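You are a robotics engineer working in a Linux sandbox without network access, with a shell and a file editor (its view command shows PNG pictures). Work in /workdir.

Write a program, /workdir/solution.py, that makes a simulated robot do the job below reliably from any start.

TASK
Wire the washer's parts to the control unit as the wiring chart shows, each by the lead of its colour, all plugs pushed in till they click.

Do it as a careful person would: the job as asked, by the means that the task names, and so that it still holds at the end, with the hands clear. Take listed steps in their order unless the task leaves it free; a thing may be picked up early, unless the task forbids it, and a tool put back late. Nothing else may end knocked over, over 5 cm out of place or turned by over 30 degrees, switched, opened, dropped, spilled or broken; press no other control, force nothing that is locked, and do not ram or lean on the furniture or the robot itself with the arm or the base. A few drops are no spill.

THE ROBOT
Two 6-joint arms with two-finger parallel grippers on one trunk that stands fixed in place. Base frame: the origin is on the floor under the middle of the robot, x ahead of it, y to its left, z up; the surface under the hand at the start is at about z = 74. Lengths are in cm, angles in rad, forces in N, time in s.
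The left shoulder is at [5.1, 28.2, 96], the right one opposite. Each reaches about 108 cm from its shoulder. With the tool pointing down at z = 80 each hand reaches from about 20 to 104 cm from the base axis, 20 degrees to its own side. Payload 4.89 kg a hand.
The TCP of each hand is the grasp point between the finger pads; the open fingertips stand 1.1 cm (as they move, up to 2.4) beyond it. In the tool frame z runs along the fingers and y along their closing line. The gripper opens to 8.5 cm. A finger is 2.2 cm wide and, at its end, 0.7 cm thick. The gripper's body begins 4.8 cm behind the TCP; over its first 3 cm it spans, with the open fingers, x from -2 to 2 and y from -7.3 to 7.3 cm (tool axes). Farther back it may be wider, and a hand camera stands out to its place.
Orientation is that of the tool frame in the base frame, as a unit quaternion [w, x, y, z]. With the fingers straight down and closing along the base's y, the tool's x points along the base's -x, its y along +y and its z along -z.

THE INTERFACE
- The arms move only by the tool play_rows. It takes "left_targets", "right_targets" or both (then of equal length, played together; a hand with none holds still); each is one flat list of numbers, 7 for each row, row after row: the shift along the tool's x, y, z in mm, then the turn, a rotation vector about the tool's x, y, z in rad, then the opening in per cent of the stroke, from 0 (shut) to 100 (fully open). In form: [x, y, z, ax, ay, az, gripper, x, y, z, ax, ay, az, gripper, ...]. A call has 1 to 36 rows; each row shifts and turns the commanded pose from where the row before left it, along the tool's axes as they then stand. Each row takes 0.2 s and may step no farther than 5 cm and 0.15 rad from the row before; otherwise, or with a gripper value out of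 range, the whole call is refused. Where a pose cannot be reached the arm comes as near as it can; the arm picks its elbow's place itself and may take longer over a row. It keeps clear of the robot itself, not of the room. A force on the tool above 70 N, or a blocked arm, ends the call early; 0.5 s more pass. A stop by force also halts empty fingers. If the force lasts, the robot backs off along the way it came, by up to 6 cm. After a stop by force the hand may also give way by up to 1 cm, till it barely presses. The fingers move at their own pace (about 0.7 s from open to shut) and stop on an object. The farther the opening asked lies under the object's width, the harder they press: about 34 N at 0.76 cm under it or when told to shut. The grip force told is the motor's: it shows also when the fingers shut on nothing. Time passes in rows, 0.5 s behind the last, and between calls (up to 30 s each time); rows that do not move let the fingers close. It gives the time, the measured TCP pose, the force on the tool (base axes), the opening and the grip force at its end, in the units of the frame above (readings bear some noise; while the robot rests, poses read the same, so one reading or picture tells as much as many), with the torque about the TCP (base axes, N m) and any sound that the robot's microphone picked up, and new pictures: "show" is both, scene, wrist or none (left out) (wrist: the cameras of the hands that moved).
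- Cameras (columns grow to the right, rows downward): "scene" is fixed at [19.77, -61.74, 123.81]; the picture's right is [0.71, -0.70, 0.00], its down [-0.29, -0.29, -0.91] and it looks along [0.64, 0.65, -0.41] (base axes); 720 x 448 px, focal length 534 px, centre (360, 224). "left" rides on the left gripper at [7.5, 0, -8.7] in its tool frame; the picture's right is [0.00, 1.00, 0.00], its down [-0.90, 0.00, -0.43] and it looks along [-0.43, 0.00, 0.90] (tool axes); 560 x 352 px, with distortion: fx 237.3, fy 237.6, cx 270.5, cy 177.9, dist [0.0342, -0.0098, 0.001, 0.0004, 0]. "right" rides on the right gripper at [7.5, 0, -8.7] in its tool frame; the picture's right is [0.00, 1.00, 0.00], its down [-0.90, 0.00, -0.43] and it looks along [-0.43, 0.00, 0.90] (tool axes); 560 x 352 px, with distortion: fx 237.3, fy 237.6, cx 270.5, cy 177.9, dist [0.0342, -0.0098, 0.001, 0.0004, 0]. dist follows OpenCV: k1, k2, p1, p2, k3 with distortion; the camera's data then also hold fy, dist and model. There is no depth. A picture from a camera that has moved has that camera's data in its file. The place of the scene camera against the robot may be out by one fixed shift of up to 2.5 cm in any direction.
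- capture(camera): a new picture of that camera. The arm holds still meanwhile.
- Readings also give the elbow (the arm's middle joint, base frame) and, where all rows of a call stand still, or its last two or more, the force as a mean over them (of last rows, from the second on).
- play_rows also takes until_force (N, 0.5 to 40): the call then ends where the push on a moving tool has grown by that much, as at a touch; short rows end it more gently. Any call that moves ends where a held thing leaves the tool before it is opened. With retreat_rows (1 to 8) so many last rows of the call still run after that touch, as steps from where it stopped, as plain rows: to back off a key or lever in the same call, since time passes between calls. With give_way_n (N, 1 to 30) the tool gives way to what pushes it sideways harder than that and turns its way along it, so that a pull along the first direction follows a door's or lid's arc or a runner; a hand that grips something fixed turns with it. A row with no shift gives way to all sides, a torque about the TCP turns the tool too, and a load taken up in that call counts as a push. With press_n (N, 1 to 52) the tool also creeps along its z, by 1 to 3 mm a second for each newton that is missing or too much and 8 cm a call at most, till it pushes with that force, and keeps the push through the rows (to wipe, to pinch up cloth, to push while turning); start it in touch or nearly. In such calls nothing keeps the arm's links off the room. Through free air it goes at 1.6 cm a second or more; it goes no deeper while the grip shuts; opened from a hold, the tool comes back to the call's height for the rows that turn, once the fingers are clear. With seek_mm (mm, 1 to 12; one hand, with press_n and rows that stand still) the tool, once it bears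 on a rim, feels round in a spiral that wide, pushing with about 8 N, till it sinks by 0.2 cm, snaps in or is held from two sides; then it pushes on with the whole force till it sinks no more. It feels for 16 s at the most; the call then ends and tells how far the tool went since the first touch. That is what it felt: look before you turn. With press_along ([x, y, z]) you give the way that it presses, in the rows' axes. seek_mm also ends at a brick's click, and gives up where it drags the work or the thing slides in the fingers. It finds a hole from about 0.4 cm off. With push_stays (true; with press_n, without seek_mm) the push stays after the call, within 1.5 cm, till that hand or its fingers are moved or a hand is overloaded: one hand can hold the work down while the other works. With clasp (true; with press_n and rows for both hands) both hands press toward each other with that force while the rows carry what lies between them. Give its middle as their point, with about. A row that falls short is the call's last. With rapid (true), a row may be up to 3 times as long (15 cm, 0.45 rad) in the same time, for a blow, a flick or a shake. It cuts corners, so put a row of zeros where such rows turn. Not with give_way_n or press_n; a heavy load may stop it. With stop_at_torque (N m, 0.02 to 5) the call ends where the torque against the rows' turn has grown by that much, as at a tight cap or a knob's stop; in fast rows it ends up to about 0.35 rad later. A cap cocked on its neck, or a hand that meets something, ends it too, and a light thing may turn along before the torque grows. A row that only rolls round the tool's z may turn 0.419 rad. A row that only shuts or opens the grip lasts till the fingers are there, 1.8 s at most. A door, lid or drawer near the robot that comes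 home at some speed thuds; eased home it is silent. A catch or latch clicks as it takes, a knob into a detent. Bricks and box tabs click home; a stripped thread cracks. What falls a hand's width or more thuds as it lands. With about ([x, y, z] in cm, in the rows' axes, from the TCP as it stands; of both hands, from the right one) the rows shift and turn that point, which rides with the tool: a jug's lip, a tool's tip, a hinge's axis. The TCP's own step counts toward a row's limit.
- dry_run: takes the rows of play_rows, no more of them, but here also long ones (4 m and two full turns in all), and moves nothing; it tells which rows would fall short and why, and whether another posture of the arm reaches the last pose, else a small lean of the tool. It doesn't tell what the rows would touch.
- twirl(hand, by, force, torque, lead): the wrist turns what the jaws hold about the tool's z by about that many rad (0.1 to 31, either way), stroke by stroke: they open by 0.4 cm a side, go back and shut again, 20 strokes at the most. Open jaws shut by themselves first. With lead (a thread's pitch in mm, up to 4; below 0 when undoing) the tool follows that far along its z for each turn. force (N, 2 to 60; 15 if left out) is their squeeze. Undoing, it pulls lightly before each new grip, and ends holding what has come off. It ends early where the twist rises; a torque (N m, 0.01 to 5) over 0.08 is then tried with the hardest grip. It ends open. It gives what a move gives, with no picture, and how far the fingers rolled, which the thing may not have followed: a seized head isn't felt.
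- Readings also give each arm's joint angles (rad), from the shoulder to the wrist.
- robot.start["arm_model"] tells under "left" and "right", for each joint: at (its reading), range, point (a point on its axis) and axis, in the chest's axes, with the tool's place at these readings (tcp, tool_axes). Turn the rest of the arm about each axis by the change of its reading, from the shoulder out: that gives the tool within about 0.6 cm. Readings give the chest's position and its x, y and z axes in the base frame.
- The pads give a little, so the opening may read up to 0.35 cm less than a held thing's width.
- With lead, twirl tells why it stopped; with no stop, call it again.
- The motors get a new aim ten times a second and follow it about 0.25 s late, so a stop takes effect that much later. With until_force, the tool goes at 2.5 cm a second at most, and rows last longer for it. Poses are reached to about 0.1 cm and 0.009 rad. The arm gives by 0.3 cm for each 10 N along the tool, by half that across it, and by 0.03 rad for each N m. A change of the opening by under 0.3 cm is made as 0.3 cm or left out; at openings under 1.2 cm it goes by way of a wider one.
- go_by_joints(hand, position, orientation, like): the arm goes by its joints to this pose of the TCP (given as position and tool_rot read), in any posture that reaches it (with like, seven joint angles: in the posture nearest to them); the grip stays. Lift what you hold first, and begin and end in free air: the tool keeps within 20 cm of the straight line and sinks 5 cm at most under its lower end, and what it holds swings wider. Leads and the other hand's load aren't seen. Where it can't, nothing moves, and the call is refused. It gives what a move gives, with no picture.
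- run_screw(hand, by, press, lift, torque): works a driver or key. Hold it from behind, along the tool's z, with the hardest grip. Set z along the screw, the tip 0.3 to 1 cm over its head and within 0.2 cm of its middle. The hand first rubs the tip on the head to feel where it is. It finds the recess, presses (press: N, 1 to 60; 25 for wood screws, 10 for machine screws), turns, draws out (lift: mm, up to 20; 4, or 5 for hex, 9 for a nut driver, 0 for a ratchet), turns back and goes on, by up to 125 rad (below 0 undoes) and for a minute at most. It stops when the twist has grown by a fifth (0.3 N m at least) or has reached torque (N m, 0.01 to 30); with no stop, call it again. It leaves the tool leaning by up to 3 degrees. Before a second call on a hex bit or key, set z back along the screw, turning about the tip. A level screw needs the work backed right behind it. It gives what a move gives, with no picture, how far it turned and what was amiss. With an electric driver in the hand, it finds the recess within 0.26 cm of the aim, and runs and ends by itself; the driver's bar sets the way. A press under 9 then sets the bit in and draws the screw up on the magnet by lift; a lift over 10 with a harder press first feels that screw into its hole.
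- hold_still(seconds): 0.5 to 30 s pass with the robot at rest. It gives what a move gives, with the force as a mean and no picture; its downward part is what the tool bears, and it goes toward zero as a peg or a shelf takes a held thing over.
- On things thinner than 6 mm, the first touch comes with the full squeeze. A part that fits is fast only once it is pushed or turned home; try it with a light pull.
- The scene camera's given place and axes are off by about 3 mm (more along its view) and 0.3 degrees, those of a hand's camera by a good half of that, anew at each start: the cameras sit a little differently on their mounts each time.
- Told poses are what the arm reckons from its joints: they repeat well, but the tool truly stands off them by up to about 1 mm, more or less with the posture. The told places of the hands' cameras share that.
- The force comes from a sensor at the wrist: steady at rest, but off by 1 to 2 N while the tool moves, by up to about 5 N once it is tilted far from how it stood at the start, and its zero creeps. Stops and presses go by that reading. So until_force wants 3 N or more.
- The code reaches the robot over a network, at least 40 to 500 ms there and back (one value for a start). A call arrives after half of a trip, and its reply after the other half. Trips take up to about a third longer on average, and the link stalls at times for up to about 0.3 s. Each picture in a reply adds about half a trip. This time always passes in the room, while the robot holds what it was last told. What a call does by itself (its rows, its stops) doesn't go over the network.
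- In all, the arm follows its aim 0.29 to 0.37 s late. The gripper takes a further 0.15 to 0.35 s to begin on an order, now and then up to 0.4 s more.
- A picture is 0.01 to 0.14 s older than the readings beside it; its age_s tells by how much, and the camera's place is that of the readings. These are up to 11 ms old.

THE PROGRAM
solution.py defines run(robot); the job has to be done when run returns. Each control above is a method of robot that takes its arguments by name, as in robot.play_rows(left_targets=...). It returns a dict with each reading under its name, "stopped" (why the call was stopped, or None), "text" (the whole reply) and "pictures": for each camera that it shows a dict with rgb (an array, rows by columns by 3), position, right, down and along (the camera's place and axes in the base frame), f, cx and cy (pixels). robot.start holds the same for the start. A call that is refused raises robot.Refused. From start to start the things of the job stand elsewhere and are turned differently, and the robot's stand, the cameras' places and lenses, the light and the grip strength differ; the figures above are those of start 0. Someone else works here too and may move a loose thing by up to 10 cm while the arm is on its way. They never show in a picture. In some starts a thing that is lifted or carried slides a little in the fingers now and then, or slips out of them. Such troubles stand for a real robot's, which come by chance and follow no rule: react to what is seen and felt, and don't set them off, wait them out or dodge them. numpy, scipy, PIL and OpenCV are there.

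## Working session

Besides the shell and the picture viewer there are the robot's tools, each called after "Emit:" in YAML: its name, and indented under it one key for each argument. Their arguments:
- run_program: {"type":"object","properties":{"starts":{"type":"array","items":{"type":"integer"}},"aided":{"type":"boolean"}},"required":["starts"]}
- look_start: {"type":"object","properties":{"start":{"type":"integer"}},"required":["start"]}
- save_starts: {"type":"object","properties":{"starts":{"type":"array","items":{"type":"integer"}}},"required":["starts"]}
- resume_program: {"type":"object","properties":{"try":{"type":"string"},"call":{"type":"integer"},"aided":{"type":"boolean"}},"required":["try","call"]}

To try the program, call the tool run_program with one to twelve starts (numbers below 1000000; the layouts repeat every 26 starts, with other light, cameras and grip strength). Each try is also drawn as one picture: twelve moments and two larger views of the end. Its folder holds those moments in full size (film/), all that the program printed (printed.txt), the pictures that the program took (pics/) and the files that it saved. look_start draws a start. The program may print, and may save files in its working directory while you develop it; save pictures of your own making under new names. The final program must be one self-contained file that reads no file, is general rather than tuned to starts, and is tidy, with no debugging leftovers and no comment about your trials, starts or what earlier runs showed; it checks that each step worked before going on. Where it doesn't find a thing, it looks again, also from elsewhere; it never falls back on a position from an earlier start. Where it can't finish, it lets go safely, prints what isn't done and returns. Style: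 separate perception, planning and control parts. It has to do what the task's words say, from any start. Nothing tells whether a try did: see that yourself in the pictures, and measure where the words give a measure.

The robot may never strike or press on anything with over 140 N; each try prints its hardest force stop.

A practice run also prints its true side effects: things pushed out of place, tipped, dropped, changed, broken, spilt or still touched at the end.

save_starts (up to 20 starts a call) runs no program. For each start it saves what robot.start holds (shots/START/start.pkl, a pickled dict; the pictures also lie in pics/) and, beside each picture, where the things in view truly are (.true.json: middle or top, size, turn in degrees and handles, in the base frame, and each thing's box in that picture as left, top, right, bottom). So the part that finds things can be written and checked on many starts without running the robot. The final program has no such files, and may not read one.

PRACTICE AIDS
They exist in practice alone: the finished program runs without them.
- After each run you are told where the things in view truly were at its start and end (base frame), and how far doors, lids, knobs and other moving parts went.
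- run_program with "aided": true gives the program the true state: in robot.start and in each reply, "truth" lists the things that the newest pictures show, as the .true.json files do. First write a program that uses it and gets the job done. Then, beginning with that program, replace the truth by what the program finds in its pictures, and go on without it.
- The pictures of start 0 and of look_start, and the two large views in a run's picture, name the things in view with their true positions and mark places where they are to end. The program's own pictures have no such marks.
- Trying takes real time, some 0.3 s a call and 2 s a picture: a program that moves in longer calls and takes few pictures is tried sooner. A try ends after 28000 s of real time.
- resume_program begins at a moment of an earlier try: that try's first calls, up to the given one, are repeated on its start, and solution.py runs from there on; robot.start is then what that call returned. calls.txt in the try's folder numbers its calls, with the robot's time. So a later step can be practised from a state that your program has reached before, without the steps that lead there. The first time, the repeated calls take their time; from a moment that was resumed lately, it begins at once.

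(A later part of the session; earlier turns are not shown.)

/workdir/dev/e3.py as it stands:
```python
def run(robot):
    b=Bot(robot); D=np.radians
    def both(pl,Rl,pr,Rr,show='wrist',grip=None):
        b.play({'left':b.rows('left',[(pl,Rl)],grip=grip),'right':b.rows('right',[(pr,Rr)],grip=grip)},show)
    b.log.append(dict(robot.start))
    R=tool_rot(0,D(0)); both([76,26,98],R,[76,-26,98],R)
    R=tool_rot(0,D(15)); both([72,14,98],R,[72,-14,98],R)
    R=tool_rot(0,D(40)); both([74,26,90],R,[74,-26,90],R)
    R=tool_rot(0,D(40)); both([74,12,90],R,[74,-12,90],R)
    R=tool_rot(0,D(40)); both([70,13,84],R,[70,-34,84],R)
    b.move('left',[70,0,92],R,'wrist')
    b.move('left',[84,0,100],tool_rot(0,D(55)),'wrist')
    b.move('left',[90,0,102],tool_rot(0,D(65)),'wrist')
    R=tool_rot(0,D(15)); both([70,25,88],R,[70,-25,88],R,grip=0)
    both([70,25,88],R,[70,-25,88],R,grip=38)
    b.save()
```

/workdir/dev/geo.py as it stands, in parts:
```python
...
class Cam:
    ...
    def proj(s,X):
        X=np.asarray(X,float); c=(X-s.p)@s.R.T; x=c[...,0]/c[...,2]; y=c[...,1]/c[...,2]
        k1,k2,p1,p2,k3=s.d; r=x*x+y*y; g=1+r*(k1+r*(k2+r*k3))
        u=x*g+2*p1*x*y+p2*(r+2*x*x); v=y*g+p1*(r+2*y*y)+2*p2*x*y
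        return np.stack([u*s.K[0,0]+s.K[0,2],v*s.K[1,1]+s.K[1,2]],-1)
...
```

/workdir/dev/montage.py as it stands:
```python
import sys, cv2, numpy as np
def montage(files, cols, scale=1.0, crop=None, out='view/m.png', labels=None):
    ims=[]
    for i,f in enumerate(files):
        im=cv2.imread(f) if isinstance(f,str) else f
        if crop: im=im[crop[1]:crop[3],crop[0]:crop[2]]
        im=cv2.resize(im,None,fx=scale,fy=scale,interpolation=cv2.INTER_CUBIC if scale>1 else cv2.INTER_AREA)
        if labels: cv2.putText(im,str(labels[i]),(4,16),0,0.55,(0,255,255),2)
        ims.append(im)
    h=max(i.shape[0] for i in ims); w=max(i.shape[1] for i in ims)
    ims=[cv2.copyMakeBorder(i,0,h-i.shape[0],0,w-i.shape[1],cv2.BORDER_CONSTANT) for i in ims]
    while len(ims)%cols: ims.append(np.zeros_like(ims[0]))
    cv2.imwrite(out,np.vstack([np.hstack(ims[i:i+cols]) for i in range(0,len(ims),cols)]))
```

Emit:
run_program:
  starts: [0,1,2,3,4,5,6,7,8,9,10,11]

```text
start 0: the program ran to its end; ended at 24 s after 10 calls; force stops 0; side effects: none; picture: runs/005_start0/film.png
truly, at the start (base frame, cm): red lead middle [78.9, 3.8, 74.5]; red plug middle [73.0, 31.2, 74.8], turned 9.0 degrees; red plug middle [82.8, -24.0, 74.8], turned -178.0 degrees; blue lead middle [77.4, 0.2, 74.3]; blue plug middle [78.4, 27.9, 74.8], turned 4.0 degrees; blue plug middle [76.3, -27.5, 74.8], turned -178.0 degrees; yellow lead middle [80.1, -10.7, 74.3]; yellow plug middle [80.7, 16.9, 74.8], turned 3.0 degrees; yellow plug middle [78.4, -38.3, 74.8], turned -177.0 degrees; green lead middle [66.8, -3.6, 74.3]; green plug middle [68.3, 24.5, 74.8], turned -3.0 degrees; green plug middle [65.2, -31.6, 74.8], turned 177.0 degrees; purple lead middle [73.7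, -10.5, 74.3]; purple plug middle [73.0, 17.6, 74.8], turned 1.0 degrees; purple plug middle [74.4, -38.6, 74.8], turned -179.0 degrees
truly, at the end (base frame, cm): red lead middle [78.9, 3.8, 74.5]; red plug middle [73.0, 31.2, 74.8], turned 9.0 degrees; red plug middle [82.8, -24.0, 74.8], turned -178.0 degrees; blue lead middle [77.4, 0.2, 74.3]; blue plug middle [78.4, 27.9, 74.8], turned 4.0 degrees; blue plug middle [76.3, -27.5, 74.8], turned -178.0 degrees; yellow lead middle [80.1, -10.7, 74.3]; yellow plug middle [80.7, 16.9, 74.8], turned 3.0 degrees; yellow plug middle [78.4, -38.3, 74.8], turned -177.0 degrees; green lead middle [66.8, -3.6, 74.3]; green plug middle [68.3, 24.5, 74.8], turned -3.0 degrees; green plug middle [65.2, -31.6, 74.8], turned 177.0 degrees; purple lead middle [73.7, -10.5, 74.3]; purple plug middle [73.0, 17.6, 74.8], turned 1.0 degrees; purple plug middle [74.4, -38.6, 74.8], turned -179.0 degrees
left t 14.6 err [ 0.04  0.03 -0.02] [0.002 0.002 0.001] F [0.2, 0.7, 0.8] open 8.52 0.1
left t 16.7 err [-0.01  0.01  0.08] [-0.001  0.001  0.002] F [-0.1, 1.0, 0.8] open 8.52 0.1
left t 18.2 err [-0.1  -0.04 -0.02] [-0.001  0.     0.002] F [-0.1, 0.6, 1.5] open 8.52 0.0

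start 1: the program ran to its end; ended at 22 s after 10 calls; force stops 0; side effects: none; picture: runs/005_start1/film.png
truly, at the start (base frame, cm): red lead middle [68.5, -0.5, 74.3]; red plug middle [67.3, 27.5, 74.8], turned 2.0 degrees; red plug middle [69.7, -28.6, 74.8], turned -178.0 degrees; blue lead middle [79.1, -1.7, 74.4]; blue plug middle [73.1, 25.7, 74.8], turned 12.0 degrees; blue plug middle [84.8, -29.1, 74.8], turned -171.0 degrees; yellow lead middle [79.8, -6.7, 74.3]; yellow plug middle [84.5, 20.7, 74.8], turned -5.0 degrees; yellow plug middle [76.5, -34.0, 74.8], turned -177.0 degrees; green lead middle [64.4, -15.7, 74.3]; green plug middle [64.0, 12.4, 74.8], turned 1.0 degrees; green plug middle [64.7, -43.8, 74.8], turned -179.0 degrees; purple lead middle [72.8, -16.8, 74.3]; purple plug middle [73.1, 11.3, 74.8], turned 0.0 degrees; purple plug middle [72.6, -44.9, 74.8], turned 180.0 degrees
truly, at the end (base frame, cm): red lead middle [68.5, -0.5, 74.3]; red plug middle [67.3, 27.5, 74.8], turned 2.0 degrees; red plug middle [69.7, -28.6, 74.8], turned -178.0 degrees; blue lead middle [79.1, -1.7, 74.4]; blue plug middle [73.1, 25.7, 74.8], turned 12.0 degrees; blue plug middle [84.8, -29.1, 74.8], turned -171.0 degrees; yellow lead middle [79.8, -6.7, 74.3]; yellow plug middle [84.5, 20.7, 74.8], turned -5.0 degrees; yellow plug middle [76.5, -34.0, 74.8], turned -177.0 degrees; green lead middle [64.4, -15.7, 74.3]; green plug middle [64.0, 12.4, 74.8], turned 1.0 degrees; green plug middle [64.7, -43.8, 74.8], turned -179.0 degrees; purple lead middle [72.8, -16.8, 74.3]; purple plug middle [73.1, 11.3, 74.8], turned 0.0 degrees; purple plug middle [72.6, -44.9, 74.8], turned 180.0 degrees
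left t 14.1 err [-0.06 -0.04 -0.05] [ 0.003  0.002 -0.001] F [-4.4, -1.1, -1.5] open 8.5 0.1
left t 16.0 err [-0.02  0.1   0.13] [-0.005 -0.002  0.004] F [-6.0, -0.5, -0.8] open 8.5 0.1
left t 17.6 err [ 0.03 -0.02 -0.04] [ 0.003  0.001 -0.005] F [-6.0, 0.0, 0.3] open 8.5 0.1

start 2: the program ran to its end; ended at 22 s after 10 calls; force stops 0; side effects: none; picture: runs/005_start2/film.png
truly, at the start (base frame, cm): red lead middle [69.7, 13.6, 74.3]; red plug middle [71.0, 41.7, 74.8], turned -3.0 degrees; red plug middle [69.2, -14.4, 74.8], turned -178.0 degrees; blue lead middle [81.2, 16.9, 74.3]; blue plug middle [84.5, 44.8, 74.8], turned -6.0 degrees; blue plug middle [75.2, -10.5, 74.8], turned 158.0 degrees; yellow lead middle [80.3, -7.3, 74.3]; yellow plug middle [80.4, 20.7, 74.8], turned 2.0 degrees; yellow plug middle [77.9, -35.3, 74.8], turned 174.0 degrees; green lead middle [67.4, 0.3, 74.3]; green plug middle [66.8, 28.4, 74.8], turned 2.0 degrees; green plug middle [68.3, -27.7, 74.8], turned -177.0 degrees; purple lead middle [78.5, 6.9, 74.3]; purple plug middle [79.1, 35.0, 74.8], turned -1.0 degrees; purple plug middle [78.2, -21.2, 75.1], turned -178.0 degrees
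truly, at the end (base frame, cm): red lead middle [69.7, 13.6, 74.3]; red plug middle [71.0, 41.7, 74.8], turned -3.0 degrees; red plug middle [69.2, -14.4, 74.8], turned -178.0 degrees; blue lead middle [81.2, 16.9, 74.3]; blue plug middle [84.5, 44.8, 74.8], turned -6.0 degrees; blue plug middle [75.2, -10.5, 74.8], turned 158.0 degrees; yellow lead middle [80.3, -7.3, 74.3]; yellow plug middle [80.4, 20.7, 74.8], turned 2.0 degrees; yellow plug middle [77.9, -35.3, 74.8], turned 174.0 degrees; green lead middle [67.4, 0.3, 74.3]; green plug middle [66.8, 28.4, 74.8], turned 2.0 degrees; green plug middle [68.3, -27.7, 74.8], turned -177.0 degrees; purple lead middle [78.5, 6.9, 74.3]; purple plug middle [79.1, 35.0, 74.8], turned -1.0 degrees; purple plug middle [78.2, -21.2, 75.1], turned -178.0 degrees
left t 12.8 err [ 0.02 -0.01 -0.04] [0.001 0.004 0.009] F [0.2, 0.1, 2.4] open 8.53 0.1
left t 14.8 err [ 0.05 -0.    0.04] [ 0.003  0.001 -0.005] F [1.3, 0.2, 3.2] open 8.53 0.0
left t 16.3 err [-0.05  0.03 -0.04] [0.002 0.001 0.001] F [1.5, 0.3, 3.7] open 8.53 0.1

start 3: the program ran to its end; ended at 20 s after 10 calls; force stops 0; side effects: none; picture: runs/005_start3/film.png
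truly, at the start (base frame, cm): red lead middle [81.8, 2.2, 74.4]; red plug middle [80.2, 30.2, 74.8], turned 3.0 degrees; red plug middle [83.9, -25.8, 74.8], turned -179.0 degrees; blue lead middle [77.9, -5.8, 74.3]; blue plug middle [77.7, 22.3, 74.8], turned 0.0 degrees; blue plug middle [78.1, -33.9, 74.8], turned -180.0 degrees; yellow lead middle [82.9, -19.9, 74.3]; yellow plug middle [84.5, 8.1, 74.8], turned -3.0 degrees; yellow plug middle [81.5, -47.9, 74.8], turned 177.0 degrees; green lead middle [66.5, -3.4, 74.4]; green plug middle [67.1, 24.0, 74.8], turned 13.0 degrees; green plug middle [64.1, -31.0, 74.8], turned 177.0 degrees; purple lead middle [69.8, -15.4, 74.3]; purple plug middle [63.6, 11.9, 74.8], turned 13.0 degrees; purple plug middle [74.9, -43.0, 74.8], turned -169.0 degrees
truly, at the end (base frame, cm): red lead middle [81.8, 2.2, 74.4]; red plug middle [80.2, 30.2, 74.8], turned 3.0 degrees; red plug middle [83.9, -25.8, 74.8], turned -179.0 degrees; blue lead middle [77.9, -5.8, 74.3]; blue plug middle [77.7, 22.3, 74.8], turned 0.0 degrees; blue plug middle [78.1, -33.9, 74.8], turned -180.0 degrees; yellow lead middle [82.9, -19.9, 74.3]; yellow plug middle [84.5, 8.1, 74.8], turned -3.0 degrees; yellow plug middle [81.5, -47.9, 74.8], turned 177.0 degrees; green lead middle [66.5, -3.4, 74.4]; green plug middle [67.1, 24.0, 74.8], turned 13.0 degrees; green plug middle [64.1, -31.0, 74.8], turned 177.0 degrees; purple lead middle [69.8, -15.4, 74.3]; purple plug middle [63.6, 11.9, 74.8], turned 13.0 degrees; purple plug middle [74.9, -43.0, 74.8], turned -169.0 degrees
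left t 12.0 err [ 0.11 -0.13  0.05] [0.005 0.007 0.008] F [-0.7, 1.2, 0.0] open 8.51 0.1
left t 13.9 err [-0.01  0.01  0.09] [-0.006 -0.    -0.001] F [-1.1, 1.5, -0.3] open 8.51 0.1
left t 15.2 err [-0.09 -0.07 -0.07] [0.006 0.001 0.002] F [-1.2, 2.2, -0.2] open 8.51 0.1

start 4: the program ran to its end; ended at 21 s after 10 calls; force stops 0; side effects: none; picture: runs/005_start4/film.png
truly, at the start (base frame, cm): red lead middle [69.5, 1.7, 74.3]; red plug middle [69.1, 29.8, 74.8], turned 1.0 degrees; red plug middle [69.8, -26.4, 74.8], turned -179.0 degrees; blue lead middle [80.5, -2.8, 74.4]; blue plug middle [81.4, 24.6, 74.8], turned 13.0 degrees; blue plug middle [77.2, -30.4, 74.8], turned 175.0 degrees; yellow lead middle [82.7, -14.6, 74.3]; yellow plug middle [85.0, 13.3, 74.8], turned -2.0 degrees; yellow plug middle [80.2, -42.4, 74.8], turned 175.0 degrees; green lead middle [64.4, -9.5, 74.3]; green plug middle [64.3, 18.5, 74.8], turned 0.0 degrees; green plug middle [64.6, -37.7, 74.8], turned -180.0 degrees; purple lead middle [81.0, 0.3, 74.4]; purple plug middle [76.2, 28.0, 74.8], turned 6.0 degrees; purple plug middle [85.0, -27.5, 74.8], turned -179.0 degrees
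truly, at the end (base frame, cm): red lead middle [69.5, 1.7, 74.3]; red plug middle [69.1, 29.8, 74.8], turned 1.0 degrees; red plug middle [69.8, -26.4, 74.8], turned -179.0 degrees; blue lead middle [80.5, -2.8, 74.4]; blue plug middle [81.4, 24.6, 74.8], turned 13.0 degrees; blue plug middle [77.2, -30.4, 74.8], turned 175.0 degrees; yellow lead middle [82.7, -14.6, 74.3]; yellow plug middle [85.0, 13.3, 74.8], turned -2.0 degrees; yellow plug middle [80.2, -42.4, 74.8], turned 175.0 degrees; green lead middle [64.4, -9.5, 74.3]; green plug middle [64.3, 18.5, 74.8], turned 0.0 degrees; green plug middle [64.6, -37.7, 74.8], turned -180.0 degrees; purple lead middle [81.0, 0.3, 74.4]; purple plug middle [76.2, 28.0, 74.8], turned 6.0 degrees; purple plug middle [85.0, -27.5, 74.8], turned -179.0 degrees
left t 12.4 err [-0.03  0.02  0.04] [ 0.001  0.01  -0.002] F [-1.5, 0.7, -2.1] open 8.51 0.0
left t 14.6 err [ 0.01  0.02 -0.01] [-0.003 -0.005 -0.004] F [-2.8, 0.1, -3.9] open 8.51 0.1
left t 16.1 err [ 0.02  0.04 -0.03] [0.002 0.006 0.001] F [-3.3, 0.7, -4.0] open 8.51 0.1

start 5: the program ran to its end; ended at 20 s after 10 calls; force stops 0; side effects: none; picture: runs/005_start5/film.png
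truly, at the start (base frame, cm): red lead middle [80.1, 16.5, 74.4]; red plug middle [77.4, 44.4, 74.8], turned 7.0 degrees; red plug middle [84.8, -11.0, 74.8], turned -167.0 degrees; blue lead middle [76.2, 3.5, 74.3]; blue plug middle [76.3, 31.6, 74.8], turned 0.0 degrees; blue plug middle [76.0, -24.6, 74.8], turned 180.0 degrees; yellow lead middle [82.3, 1.5, 74.4]; yellow plug middle [82.3, 29.5, 74.8], turned -3.0 degrees; yellow plug middle [83.1, -26.4, 74.8], turned -179.0 degrees; green lead middle [64.3, -7.7, 74.3]; green plug middle [63.6, 20.4, 74.8], turned 2.0 degrees; green plug middle [65.1, -35.8, 74.8], turned -178.0 degrees; purple lead middle [82.9, -5.7, 74.3]; purple plug middle [85.0, 22.2, 74.8], turned 3.0 degrees; purple plug middle [80.7, -33.5, 74.8], turned 179.0 degrees
truly, at the end (base frame, cm): red lead middle [80.1, 16.5, 74.4]; red plug middle [77.4, 44.4, 74.8], turned 7.0 degrees; red plug middle [84.8, -11.0, 74.8], turned -167.0 degrees; blue lead middle [76.2, 3.5, 74.3]; blue plug middle [76.3, 31.6, 74.8], turned 0.0 degrees; blue plug middle [76.0, -24.6, 74.8], turned 180.0 degrees; yellow lead middle [82.3, 1.5, 74.4]; yellow plug middle [82.3, 29.5, 74.8], turned -3.0 degrees; yellow plug middle [83.1, -26.4, 74.8], turned -179.0 degrees; green lead middle [64.3, -7.7, 74.3]; green plug middle [63.6, 20.4, 74.8], turned 2.0 degrees; green plug middle [65.1, -35.8, 74.8], turned -178.0 degrees; purple lead middle [82.9, -5.7, 74.3]; purple plug middle [85.0, 22.2, 74.8], turned 3.0 degrees; purple plug middle [80.7, -33.5, 74.8], turned 179.0 degrees
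left t 11.7 err [-0.09 -0.01  0.  ] [ 0.001 -0.006  0.004] F [0.6, -1.9, -0.3] open 8.52 0.0
left t 13.7 err [0.09 0.01 0.05] [-0.003 -0.     0.001] F [0.3, -2.1, -1.1] open 8.52 0.1
left t 15.1 err [ 0.    0.01 -0.02] [-0.     0.003 -0.007] F [0.5, -2.8, -0.9] open 8.52 0.0

start 6: the program ran to its end; ended at 23 s after 10 calls; force stops 0; side effects: none; picture: runs/005_start6/film.png
truly, at the start (base frame, cm): red lead middle [71.5, 20.9, 74.4]; red plug middle [73.5, 48.9, 74.8], turned -4.0 degrees; red plug middle [69.7, -7.1, 74.8], turned 176.0 degrees; blue lead middle [72.7, 15.1, 74.4]; blue plug middle [67.4, 42.7, 74.8], turned 11.0 degrees; blue plug middle [78.3, -12.4, 74.8], turned -173.0 degrees; yellow lead middle [81.6, 4.2, 74.3]; yellow plug middle [82.6, 32.2, 74.8], turned -2.0 degrees; yellow plug middle [80.6, -23.9, 74.8], turned 178.0 degrees; green lead middle [72.4, 14.7, 74.4]; green plug middle [74.9, 42.7, 74.8], turned -8.0 degrees; green plug middle [71.7, -13.3, 74.8], turned -180.0 degrees; purple lead middle [75.0, 1.3, 74.3]; purple plug middle [75.0, 29.3, 74.8], turned -2.0 degrees; purple plug middle [75.3, -26.7, 74.8], turned -179.0 degrees
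truly, at the end (base frame, cm): red lead middle [71.5, 20.9, 74.4]; red plug middle [73.5, 48.9, 74.8], turned -4.0 degrees; red plug middle [69.7, -7.1, 74.8], turned 176.0 degrees; blue lead middle [72.7, 15.1, 74.4]; blue plug middle [67.4, 42.7, 74.8], turned 11.0 degrees; blue plug middle [78.3, -12.4, 74.8], turned -173.0 degrees; yellow lead middle [81.6, 4.2, 74.3]; yellow plug middle [82.6, 32.2, 74.8], turned -2.0 degrees; yellow plug middle [80.6, -23.9, 74.8], turned 178.0 degrees; green lead middle [72.4, 14.7, 74.4]; green plug middle [74.9, 42.7, 74.8], turned -8.0 degrees; green plug middle [71.7, -13.3, 74.8], turned -180.0 degrees; purple lead middle [75.0, 1.3, 74.3]; purple plug middle [75.0, 29.3, 74.8], turned -2.0 degrees; purple plug middle [75.3, -26.7, 74.8], turned -179.0 degrees
left t 13.5 err [0.07 0.07 0.08] [-0.004  0.004 -0.001] F [-2.4, -0.8, -1.8] open 8.53 0.1
left t 15.5 err [-0.01  0.14  0.02] [0.001 0.004 0.007] F [-2.4, -0.2, -2.9] open 8.53 0.0
left t 17.0 err [-0.06 -0.11 -0.01] [-0.002  0.001 -0.001] F [-3.0, -0.6, -3.4] open 8.53 0.3

start 7: the program ran to its end; ended at 26 s after 10 calls; force stops 0; side effects: none; picture: runs/005_start7/film.png
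truly, at the start (base frame, cm): red lead middle [71.4, 13.5, 74.4]; red plug middle [71.8, 41.4, 74.8], turned 1.0 degrees; red plug middle [71.5, -14.4, 74.8], turned -177.0 degrees; blue lead middle [78.2, 5.1, 74.3]; blue plug middle [79.5, 33.2, 74.8], turned -3.0 degrees; blue plug middle [76.9, -23.0, 74.8], turned 177.0 degrees; yellow lead middle [81.0, -5.4, 74.3]; yellow plug middle [83.6, 22.6, 74.8], turned -5.0 degrees; yellow plug middle [78.4, -33.4, 74.8], turned 175.0 degrees; green lead middle [66.8, -7.6, 74.3]; green plug middle [67.2, 20.5, 74.8], turned -1.0 degrees; green plug middle [66.5, -35.7, 74.8], turned 179.0 degrees; purple lead middle [69.3, 1.8, 74.4]; purple plug middle [68.8, 29.8, 74.8], turned 4.0 degrees; purple plug middle [68.9, -26.3, 74.8], turned -177.0 degrees
truly, at the end (base frame, cm): red lead middle [71.4, 13.5, 74.4]; red plug middle [71.8, 41.4, 74.8], turned 1.0 degrees; red plug middle [71.5, -14.4, 74.8], turned -177.0 degrees; blue lead middle [78.2, 5.1, 74.3]; blue plug middle [79.5, 33.2, 74.8], turned -3.0 degrees; blue plug middle [76.9, -23.0, 74.8], turned 177.0 degrees; yellow lead middle [81.0, -5.4, 74.3]; yellow plug middle [83.6, 22.6, 74.8], turned -5.0 degrees; yellow plug middle [78.4, -33.4, 74.8], turned 175.0 degrees; green lead middle [66.8, -7.6, 74.3]; green plug middle [67.2, 20.5, 74.8], turned -1.0 degrees; green plug middle [66.5, -35.7, 74.8], turned 179.0 degrees; purple lead middle [69.3, 1.8, 74.4]; purple plug middle [68.8, 29.8, 74.8], turned 4.0 degrees; purple plug middle [68.9, -26.3, 74.8], turned -177.0 degrees
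left t 15.0 err [-0.09 -0.03 -0.06] [ 0.003  0.004 -0.003] F [-0.1, -0.2, 0.4] open 8.53 0.0
left t 17.6 err [-0.07  0.09  0.12] [-0.004 -0.005 -0.   ] F [-0.5, -0.7, 0.8] open 8.53 0.0
left t 19.4 err [-0.02 -0.12 -0.02] [-0.002  0.003 -0.001] F [0.2, -0.7, 0.9] open 8.53 0.1

start 8: the program ran to its end; ended at 18 s after 10 calls; force stops 0; side effects: none; picture: runs/005_start8/film.png
truly, at the start (base frame, cm): red lead middle [67.3, 4.1, 74.3]; red plug middle [63.9, 31.9, 74.8], turned 17.0 degrees; red plug middle [69.6, -23.9, 74.8], turned -174.0 degrees; blue lead middle [79.4, 9.3, 74.4]; blue plug middle [76.5, 37.2, 74.8], turned -2.0 degrees; blue plug middle [84.9, -18.2, 74.8], turned -172.0 degrees; yellow lead middle [79.9, 1.2, 74.4]; yellow plug middle [81.5, 29.1, 74.8], turned -2.0 degrees; yellow plug middle [79.1, -26.7, 74.8], turned -175.0 degrees; green lead middle [65.8, -4.4, 74.3]; green plug middle [62.9, 23.5, 74.8], turned 8.0 degrees; green plug middle [68.0, -32.5, 74.8], turned -176.0 degrees; purple lead middle [77.7, 2.1, 74.3]; purple plug middle [73.8, 29.8, 74.8], turned 11.0 degrees; purple plug middle [83.4, -25.1, 74.8], turned -173.0 degrees
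truly, at the end (base frame, cm): red lead middle [67.3, 4.1, 74.3]; red plug middle [63.9, 31.9, 74.8], turned 17.0 degrees; red plug middle [69.6, -23.9, 74.8], turned -174.0 degrees; blue lead middle [79.4, 9.3, 74.4]; blue plug middle [76.5, 37.2, 74.8], turned -2.0 degrees; blue plug middle [84.9, -18.2, 74.8], turned -172.0 degrees; yellow lead middle [79.9, 1.2, 74.4]; yellow plug middle [81.5, 29.1, 74.8], turned -2.0 degrees; yellow plug middle [79.1, -26.7, 74.8], turned -175.0 degrees; green lead middle [65.8, -4.4, 74.3]; green plug middle [62.9, 23.5, 74.8], turned 8.0 degrees; green plug middle [68.0, -32.5, 74.8], turned -176.0 degrees; purple lead middle [77.7, 2.1, 74.3]; purple plug middle [73.8, 29.8, 74.8], turned 11.0 degrees; purple plug middle [83.4, -25.1, 74.8], turned -173.0 degrees
left t 10.8 err [-0.03  0.02 -0.01] [ 0.001 -0.004  0.003] F [0.5, 0.9, 0.6] open 8.53 0.1
left t 12.7 err [0.08 0.01 0.  ] [-0.003  0.008  0.001] F [-0.2, 0.8, 0.7] open 8.53 0.1
left t 13.9 err [-0.08 -0.07 -0.13] [0.004 0.    0.   ] F [0.0, 0.3, 1.3] open 8.53 0.0

start 9: the program ran to its end; ended at 21 s after 10 calls; force stops 0; side effects: none; picture: runs/005_start9/film.png
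truly, at the start (base frame, cm): red lead middle [67.5, 10.7, 74.4]; red plug middle [65.1, 38.4, 74.8], turned 4.0 degrees; red plug middle [77.3, -14.1, 75.4], turned -138.0 degrees; blue lead middle [79.0, 7.2, 74.4]; blue plug middle [82.1, 35.0, 74.8], turned -6.0 degrees; blue plug middle [76.9, -20.7, 74.8], turned 179.0 degrees; yellow lead middle [78.4, 0.1, 74.3]; yellow plug middle [79.4, 27.8, 74.8], turned -19.0 degrees; yellow plug middle [78.5, -28.0, 74.8], turned 177.0 degrees; green lead middle [68.8, 2.0, 74.3]; green plug middle [67.4, 30.1, 74.8], turned 2.0 degrees; green plug middle [69.2, -26.1, 74.8], turned -178.0 degrees; purple lead middle [73.1, -6.2, 74.3]; purple plug middle [75.4, 21.8, 74.8], turned -5.0 degrees; purple plug middle [70.8, -34.2, 74.8], turned 175.0 degrees
truly, at the end (base frame, cm): red lead middle [67.5, 10.7, 74.4]; red plug middle [65.1, 38.4, 74.8], turned 4.0 degrees; red plug middle [77.3, -14.1, 75.4], turned -138.0 degrees; blue lead middle [79.0, 7.2, 74.4]; blue plug middle [82.1, 35.0, 74.8], turned -6.0 degrees; blue plug middle [76.9, -20.7, 74.8], turned 179.0 degrees; yellow lead middle [78.4, 0.1, 74.3]; yellow plug middle [79.4, 27.8, 74.8], turned -19.0 degrees; yellow plug middle [78.5, -28.0, 74.8], turned 177.0 degrees; green lead middle [68.8, 2.0, 74.3]; green plug middle [67.4, 30.1, 74.8], turned 2.0 degrees; green plug middle [69.2, -26.1, 74.8], turned -178.0 degrees; purple lead middle [73.1, -6.2, 74.3]; purple plug middle [75.4, 21.8, 74.8], turned -5.0 degrees; purple plug middle [70.8, -34.2, 74.8], turned 175.0 degrees
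left t 12.5 err [ 0.02 -0.01 -0.02] [-0.004  0.002  0.001] F [-0.1, 4.2, -0.2] open 8.52 0.0
left t 14.5 err [0.   0.06 0.12] [0.003 0.001 0.004] F [0.3, 6.3, -0.3] open 8.52 0.1
left t 16.0 err [-0.03 -0.08 -0.08] [ 0.001 -0.002 -0.002] F [-0.1, 6.3, -0.2] open 8.52 0.1

start 10: the program ran to its end; ended at 20 s after 10 calls; force stops 0; side effects: none; picture: runs/005_start10/film.png
truly, at the start (base frame, cm): red lead middle [84.1, 4.2, 74.3]; red plug middle [84.3, 32.3, 74.8], turned -1.0 degrees; red plug middle [83.4, -24.0, 74.8], turned 179.0 degrees; blue lead middle [77.1, 8.8, 74.3]; blue plug middle [78.1, 36.9, 74.8], turned -2.0 degrees; blue plug middle [76.3, -19.3, 74.8], turned 179.0 degrees; yellow lead middle [81.8, -3.6, 74.3]; yellow plug middle [81.8, 24.5, 74.8], turned 1.0 degrees; yellow plug middle [81.2, -31.6, 74.8], turned 177.0 degrees; green lead middle [72.3, -14.7, 74.3]; green plug middle [66.6, 12.6, 74.8], turned -1.0 degrees; green plug middle [77.5, -42.2, 74.8], turned -174.0 degrees; purple lead middle [73.9, -10.9, 74.6]; purple plug middle [74.8, 16.4, 74.8], turned 6.0 degrees; purple plug middle [69.4, -38.1, 74.8], turned 177.0 degrees
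truly, at the end (base frame, cm): red lead middle [84.1, 4.2, 74.3]; red plug middle [84.3, 32.3, 74.8], turned -1.0 degrees; red plug middle [83.4, -24.0, 74.8], turned 179.0 degrees; blue lead middle [77.1, 8.8, 74.3]; blue plug middle [78.1, 36.9, 74.8], turned -2.0 degrees; blue plug middle [76.3, -19.3, 74.8], turned 179.0 degrees; yellow lead middle [81.8, -3.6, 74.3]; yellow plug middle [81.8, 24.5, 74.8], turned 1.0 degrees; yellow plug middle [81.2, -31.6, 74.8], turned 177.0 degrees; green lead middle [72.3, -14.7, 74.3]; green plug middle [66.6, 12.6, 74.8], turned -1.0 degrees; green plug middle [77.5, -42.2, 74.8], turned -174.0 degrees; purple lead middle [73.9, -10.9, 74.6]; purple plug middle [74.8, 16.4, 74.8], turned 6.0 degrees; purple plug middle [69.4, -38.1, 74.8], turned 177.0 degrees
left t 11.8 err [ 0.07 -0.01  0.03] [0.002 0.004 0.001] F [-1.3, -0.2, -0.5] open 8.53 0.1
left t 13.7 err [-0.03  0.04  0.06] [-0.004  0.004  0.003] F [-2.4, -0.3, -1.6] open 8.53 0.1
left t 15.2 err [-0.01 -0.05 -0.05] [ 0.003 -0.006 -0.001] F [-2.6, 0.3, -1.0] open 8.53 0.1

start 11: the program ran to its end; ended at 18 s after 10 calls; force stops 0; side effects: none; picture: runs/005_start11/film.png
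truly, at the start (base frame, cm): red lead middle [70.8, 2.3, 74.5]; red plug middle [67.6, 29.9, 74.8], turned 17.0 degrees; red plug middle [73.8, -25.4, 75.0], turned -173.0 degrees; blue lead middle [79.2, -1.7, 74.3]; blue plug middle [80.6, 26.4, 74.8], turned -2.0 degrees; blue plug middle [76.8, -29.7, 74.8], turned 175.0 degrees; yellow lead middle [80.8, -18.1, 74.3]; yellow plug middle [83.5, 9.9, 74.8], turned -6.0 degrees; yellow plug middle [78.0, -46.0, 74.8], turned 173.0 degrees; green lead middle [68.5, -6.8, 74.3]; green plug middle [61.6, 19.0, 74.8], turned 35.0 degrees; green plug middle [69.3, -34.4, 74.8], turned -171.0 degrees; purple lead middle [73.5, -15.8, 74.3]; purple plug middle [73.1, 12.3, 74.8], turned 1.0 degrees; purple plug middle [74.0, -43.9, 74.8], turned -179.0 degrees
truly, at the end (base frame, cm): red lead middle [70.8, 2.3, 74.5]; red plug middle [67.6, 29.9, 74.8], turned 17.0 degrees; red plug middle [73.8, -25.4, 75.0], turned -173.0 degrees; blue lead middle [79.2, -1.7, 74.3]; blue plug middle [80.6, 26.4, 74.8], turned -2.0 degrees; blue plug middle [76.8, -29.7, 74.8], turned 175.0 degrees; yellow lead middle [80.8, -18.1, 74.3]; yellow plug middle [83.5, 9.9, 74.8], turned -6.0 degrees; yellow plug middle [78.0, -46.0, 74.8], turned 173.0 degrees; green lead middle [68.5, -6.8, 74.3]; green plug middle [61.6, 19.0, 74.8], turned 35.0 degrees; green plug middle [69.3, -34.4, 74.8], turned -171.0 degrees; purple lead middle [73.5, -15.8, 74.3]; purple plug middle [73.1, 12.3, 74.8], turned 1.0 degrees; purple plug middle [74.0, -43.9, 74.8], turned -179.0 degrees
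left t 10.5 err [ 0.1  -0.05  0.03] [ 0.003  0.002 -0.001] F [1.2, 1.2, -0.3] open 8.51 0.0
left t 12.2 err [0.   0.13 0.07] [-0.003 -0.     0.01 ] F [1.5, 1.3, 0.3] open 8.51 0.1
left t 13.4 err [-0.1  -0.05 -0.03] [-0.001  0.003 -0.003] F [1.7, 1.6, 0.5] open 8.51 0.1
```

```bash
ls /workdir/runs
```

```text
003_start0
004_start0
005_start0
005_start1
005_start10
005_start11
005_start2
005_start3
005_start4
005_start5
005_start6
005_start7
005_start8
005_start9
```

```bash
cd /workdir
python3 - <<'E'
import sys; sys.path.insert(0,'dev')
from geo import *
from montage import *
L=pickle.load(open('runs/005_start4/log.pkl','rb'))
ims=[];lab=[]
for i,l in enumerate(L):
    for k,v in l['pictures'].items():
        if k!='scene': ims.append(v['rgb'][...,::-1].copy()); lab.append(f'{i}{k}')
idx=[2,5,6,9,11,12,13,14,17]
montage([ims[i] for i in idx],3,1,out='view/a.png',labels=[lab[i] for i in idx])
E
```

```text
(no output)
```

View /workdir/view/a.png

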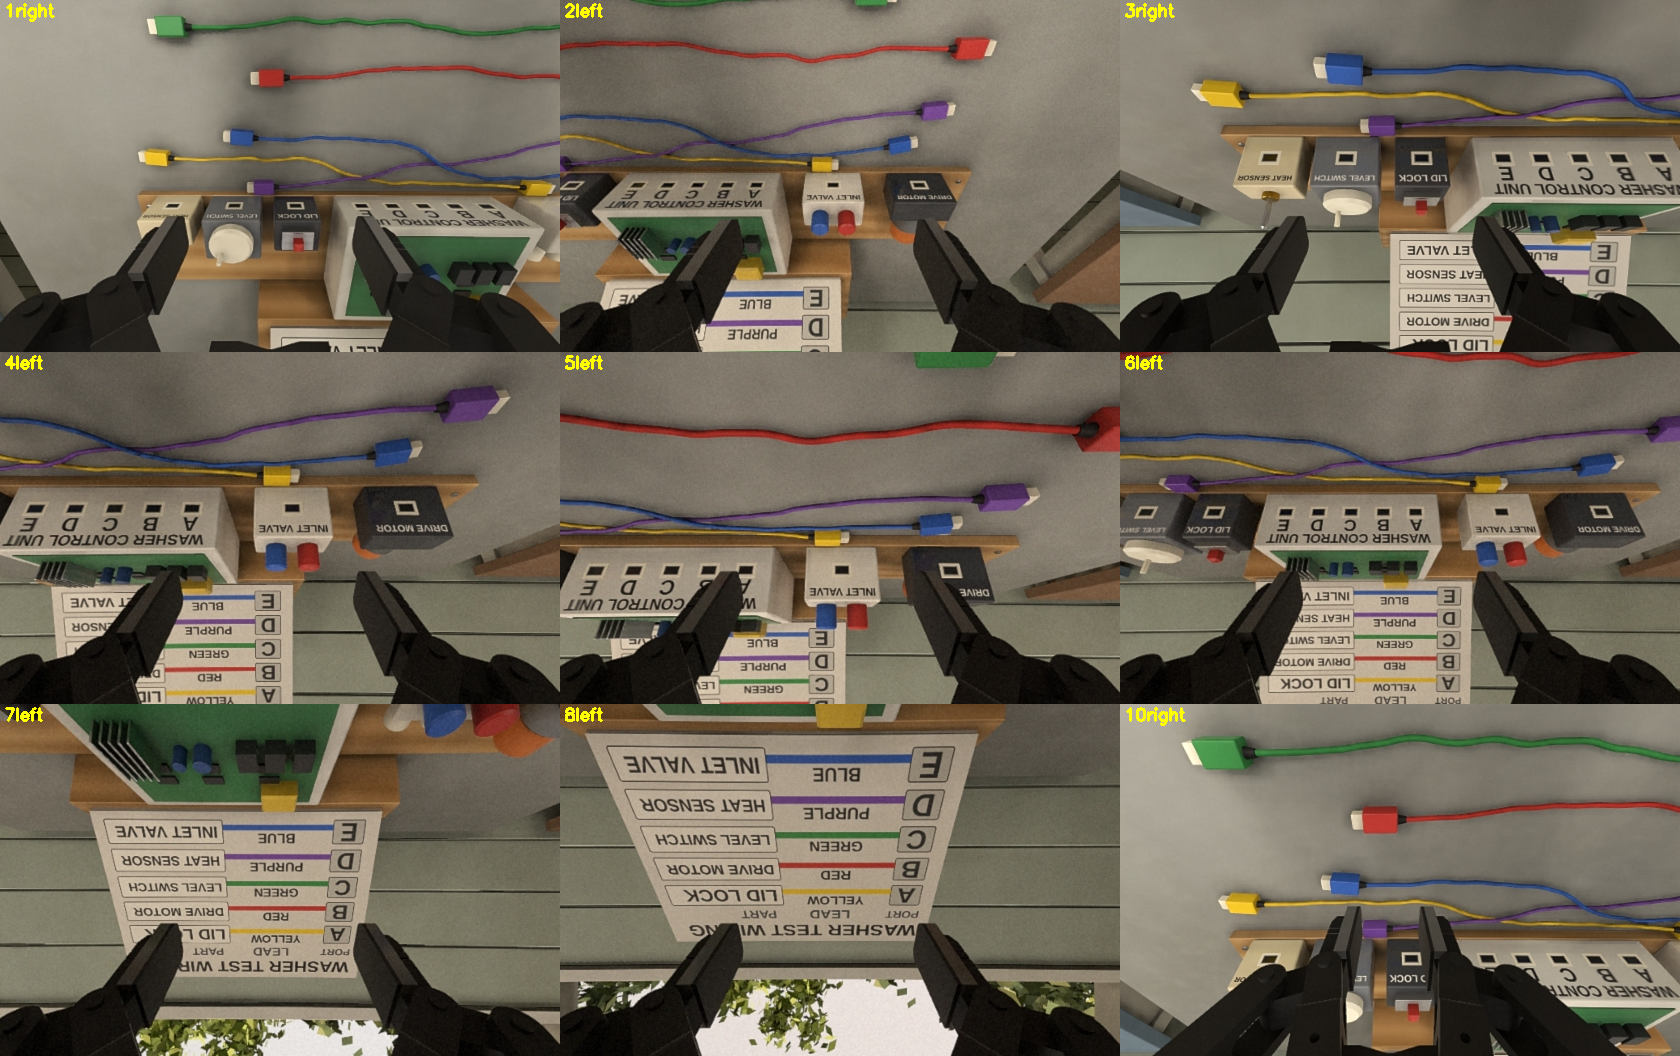

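```bash
cd /workdir; python3 - <<'E'
import sys; sys.path.insert(0,'dev')
from geo import *
from montage import *
ims=[]
for s,h in ((4,'left'),(4,'right'),(1,'left'),(7,'right')):
    L=pickle.load(open(f'runs/005_start{s}/log.pkl','rb')); l=L[0]
    c=Cam(l['pictures'][h]); q=l[h+'_tool_rot']; R=Rot.from_quat([*q[1:],q[0]]).as_matrix(); p=np.array(l[h+'_position'])
    print(np.round((c.p-p)@R,3),l[h+'_opening'],c.K[0],c.K[1],c.d)
    k=5
    im=(255*(c.rgb[...,::-1]/255.)**0.6).astype(np.uint8); im=cv2.resize(im,None,fx=k,fy=k,interpolation=cv2.INTER_CUBIC)
    w=l[h+'_opening']/2
    for sg in (1,-1):
        P=np.array([[x,sg*y,z] for x in (-1.1,1.1) for y in (w,w+.75) for z in (1.1,-2.65)])
        U=(c.proj(p+P@R.T)+.5)*k-.5
        for i in range(8):
            for j in (1,2,4):
                if not i&j: cv2.line(im,tuple(U[i].round().astype(int)),tuple(U[i|j].round().astype(int)),(0,255,0),1)
    ims.append(np.hstack([im[205*k:305*k,115*k:200*k],im[205*k:305*k,342*k:427*k]]))
montage(ims,2,1,out='view/a.png')
E
```

```text
[ 7.497  0.02  -8.695] 8.51 [237.3   0.  270.5] [  0.  237.6 177.9] [ 0.0342 -0.0098  0.001   0.0004  0.    ]
[ 7.51  0.01 -8.79] 8.51 [237.3   0.  270.5] [  0.  237.6 177.9] [ 0.0342 -0.0098  0.001   0.0004  0.    ]
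[ 7.47  0.02 -8.67] 8.5 [237.3   0.  270.5] [  0.  237.6 177.9] [ 0.0342 -0.0098  0.001   0.0004  0.    ]
[ 7.528 -0.025 -8.745] 8.53 [237.3   0.  270.5] [  0.  237.6 177.9] [ 0.0342 -0.0098  0.001   0.0004  0.    ]
```

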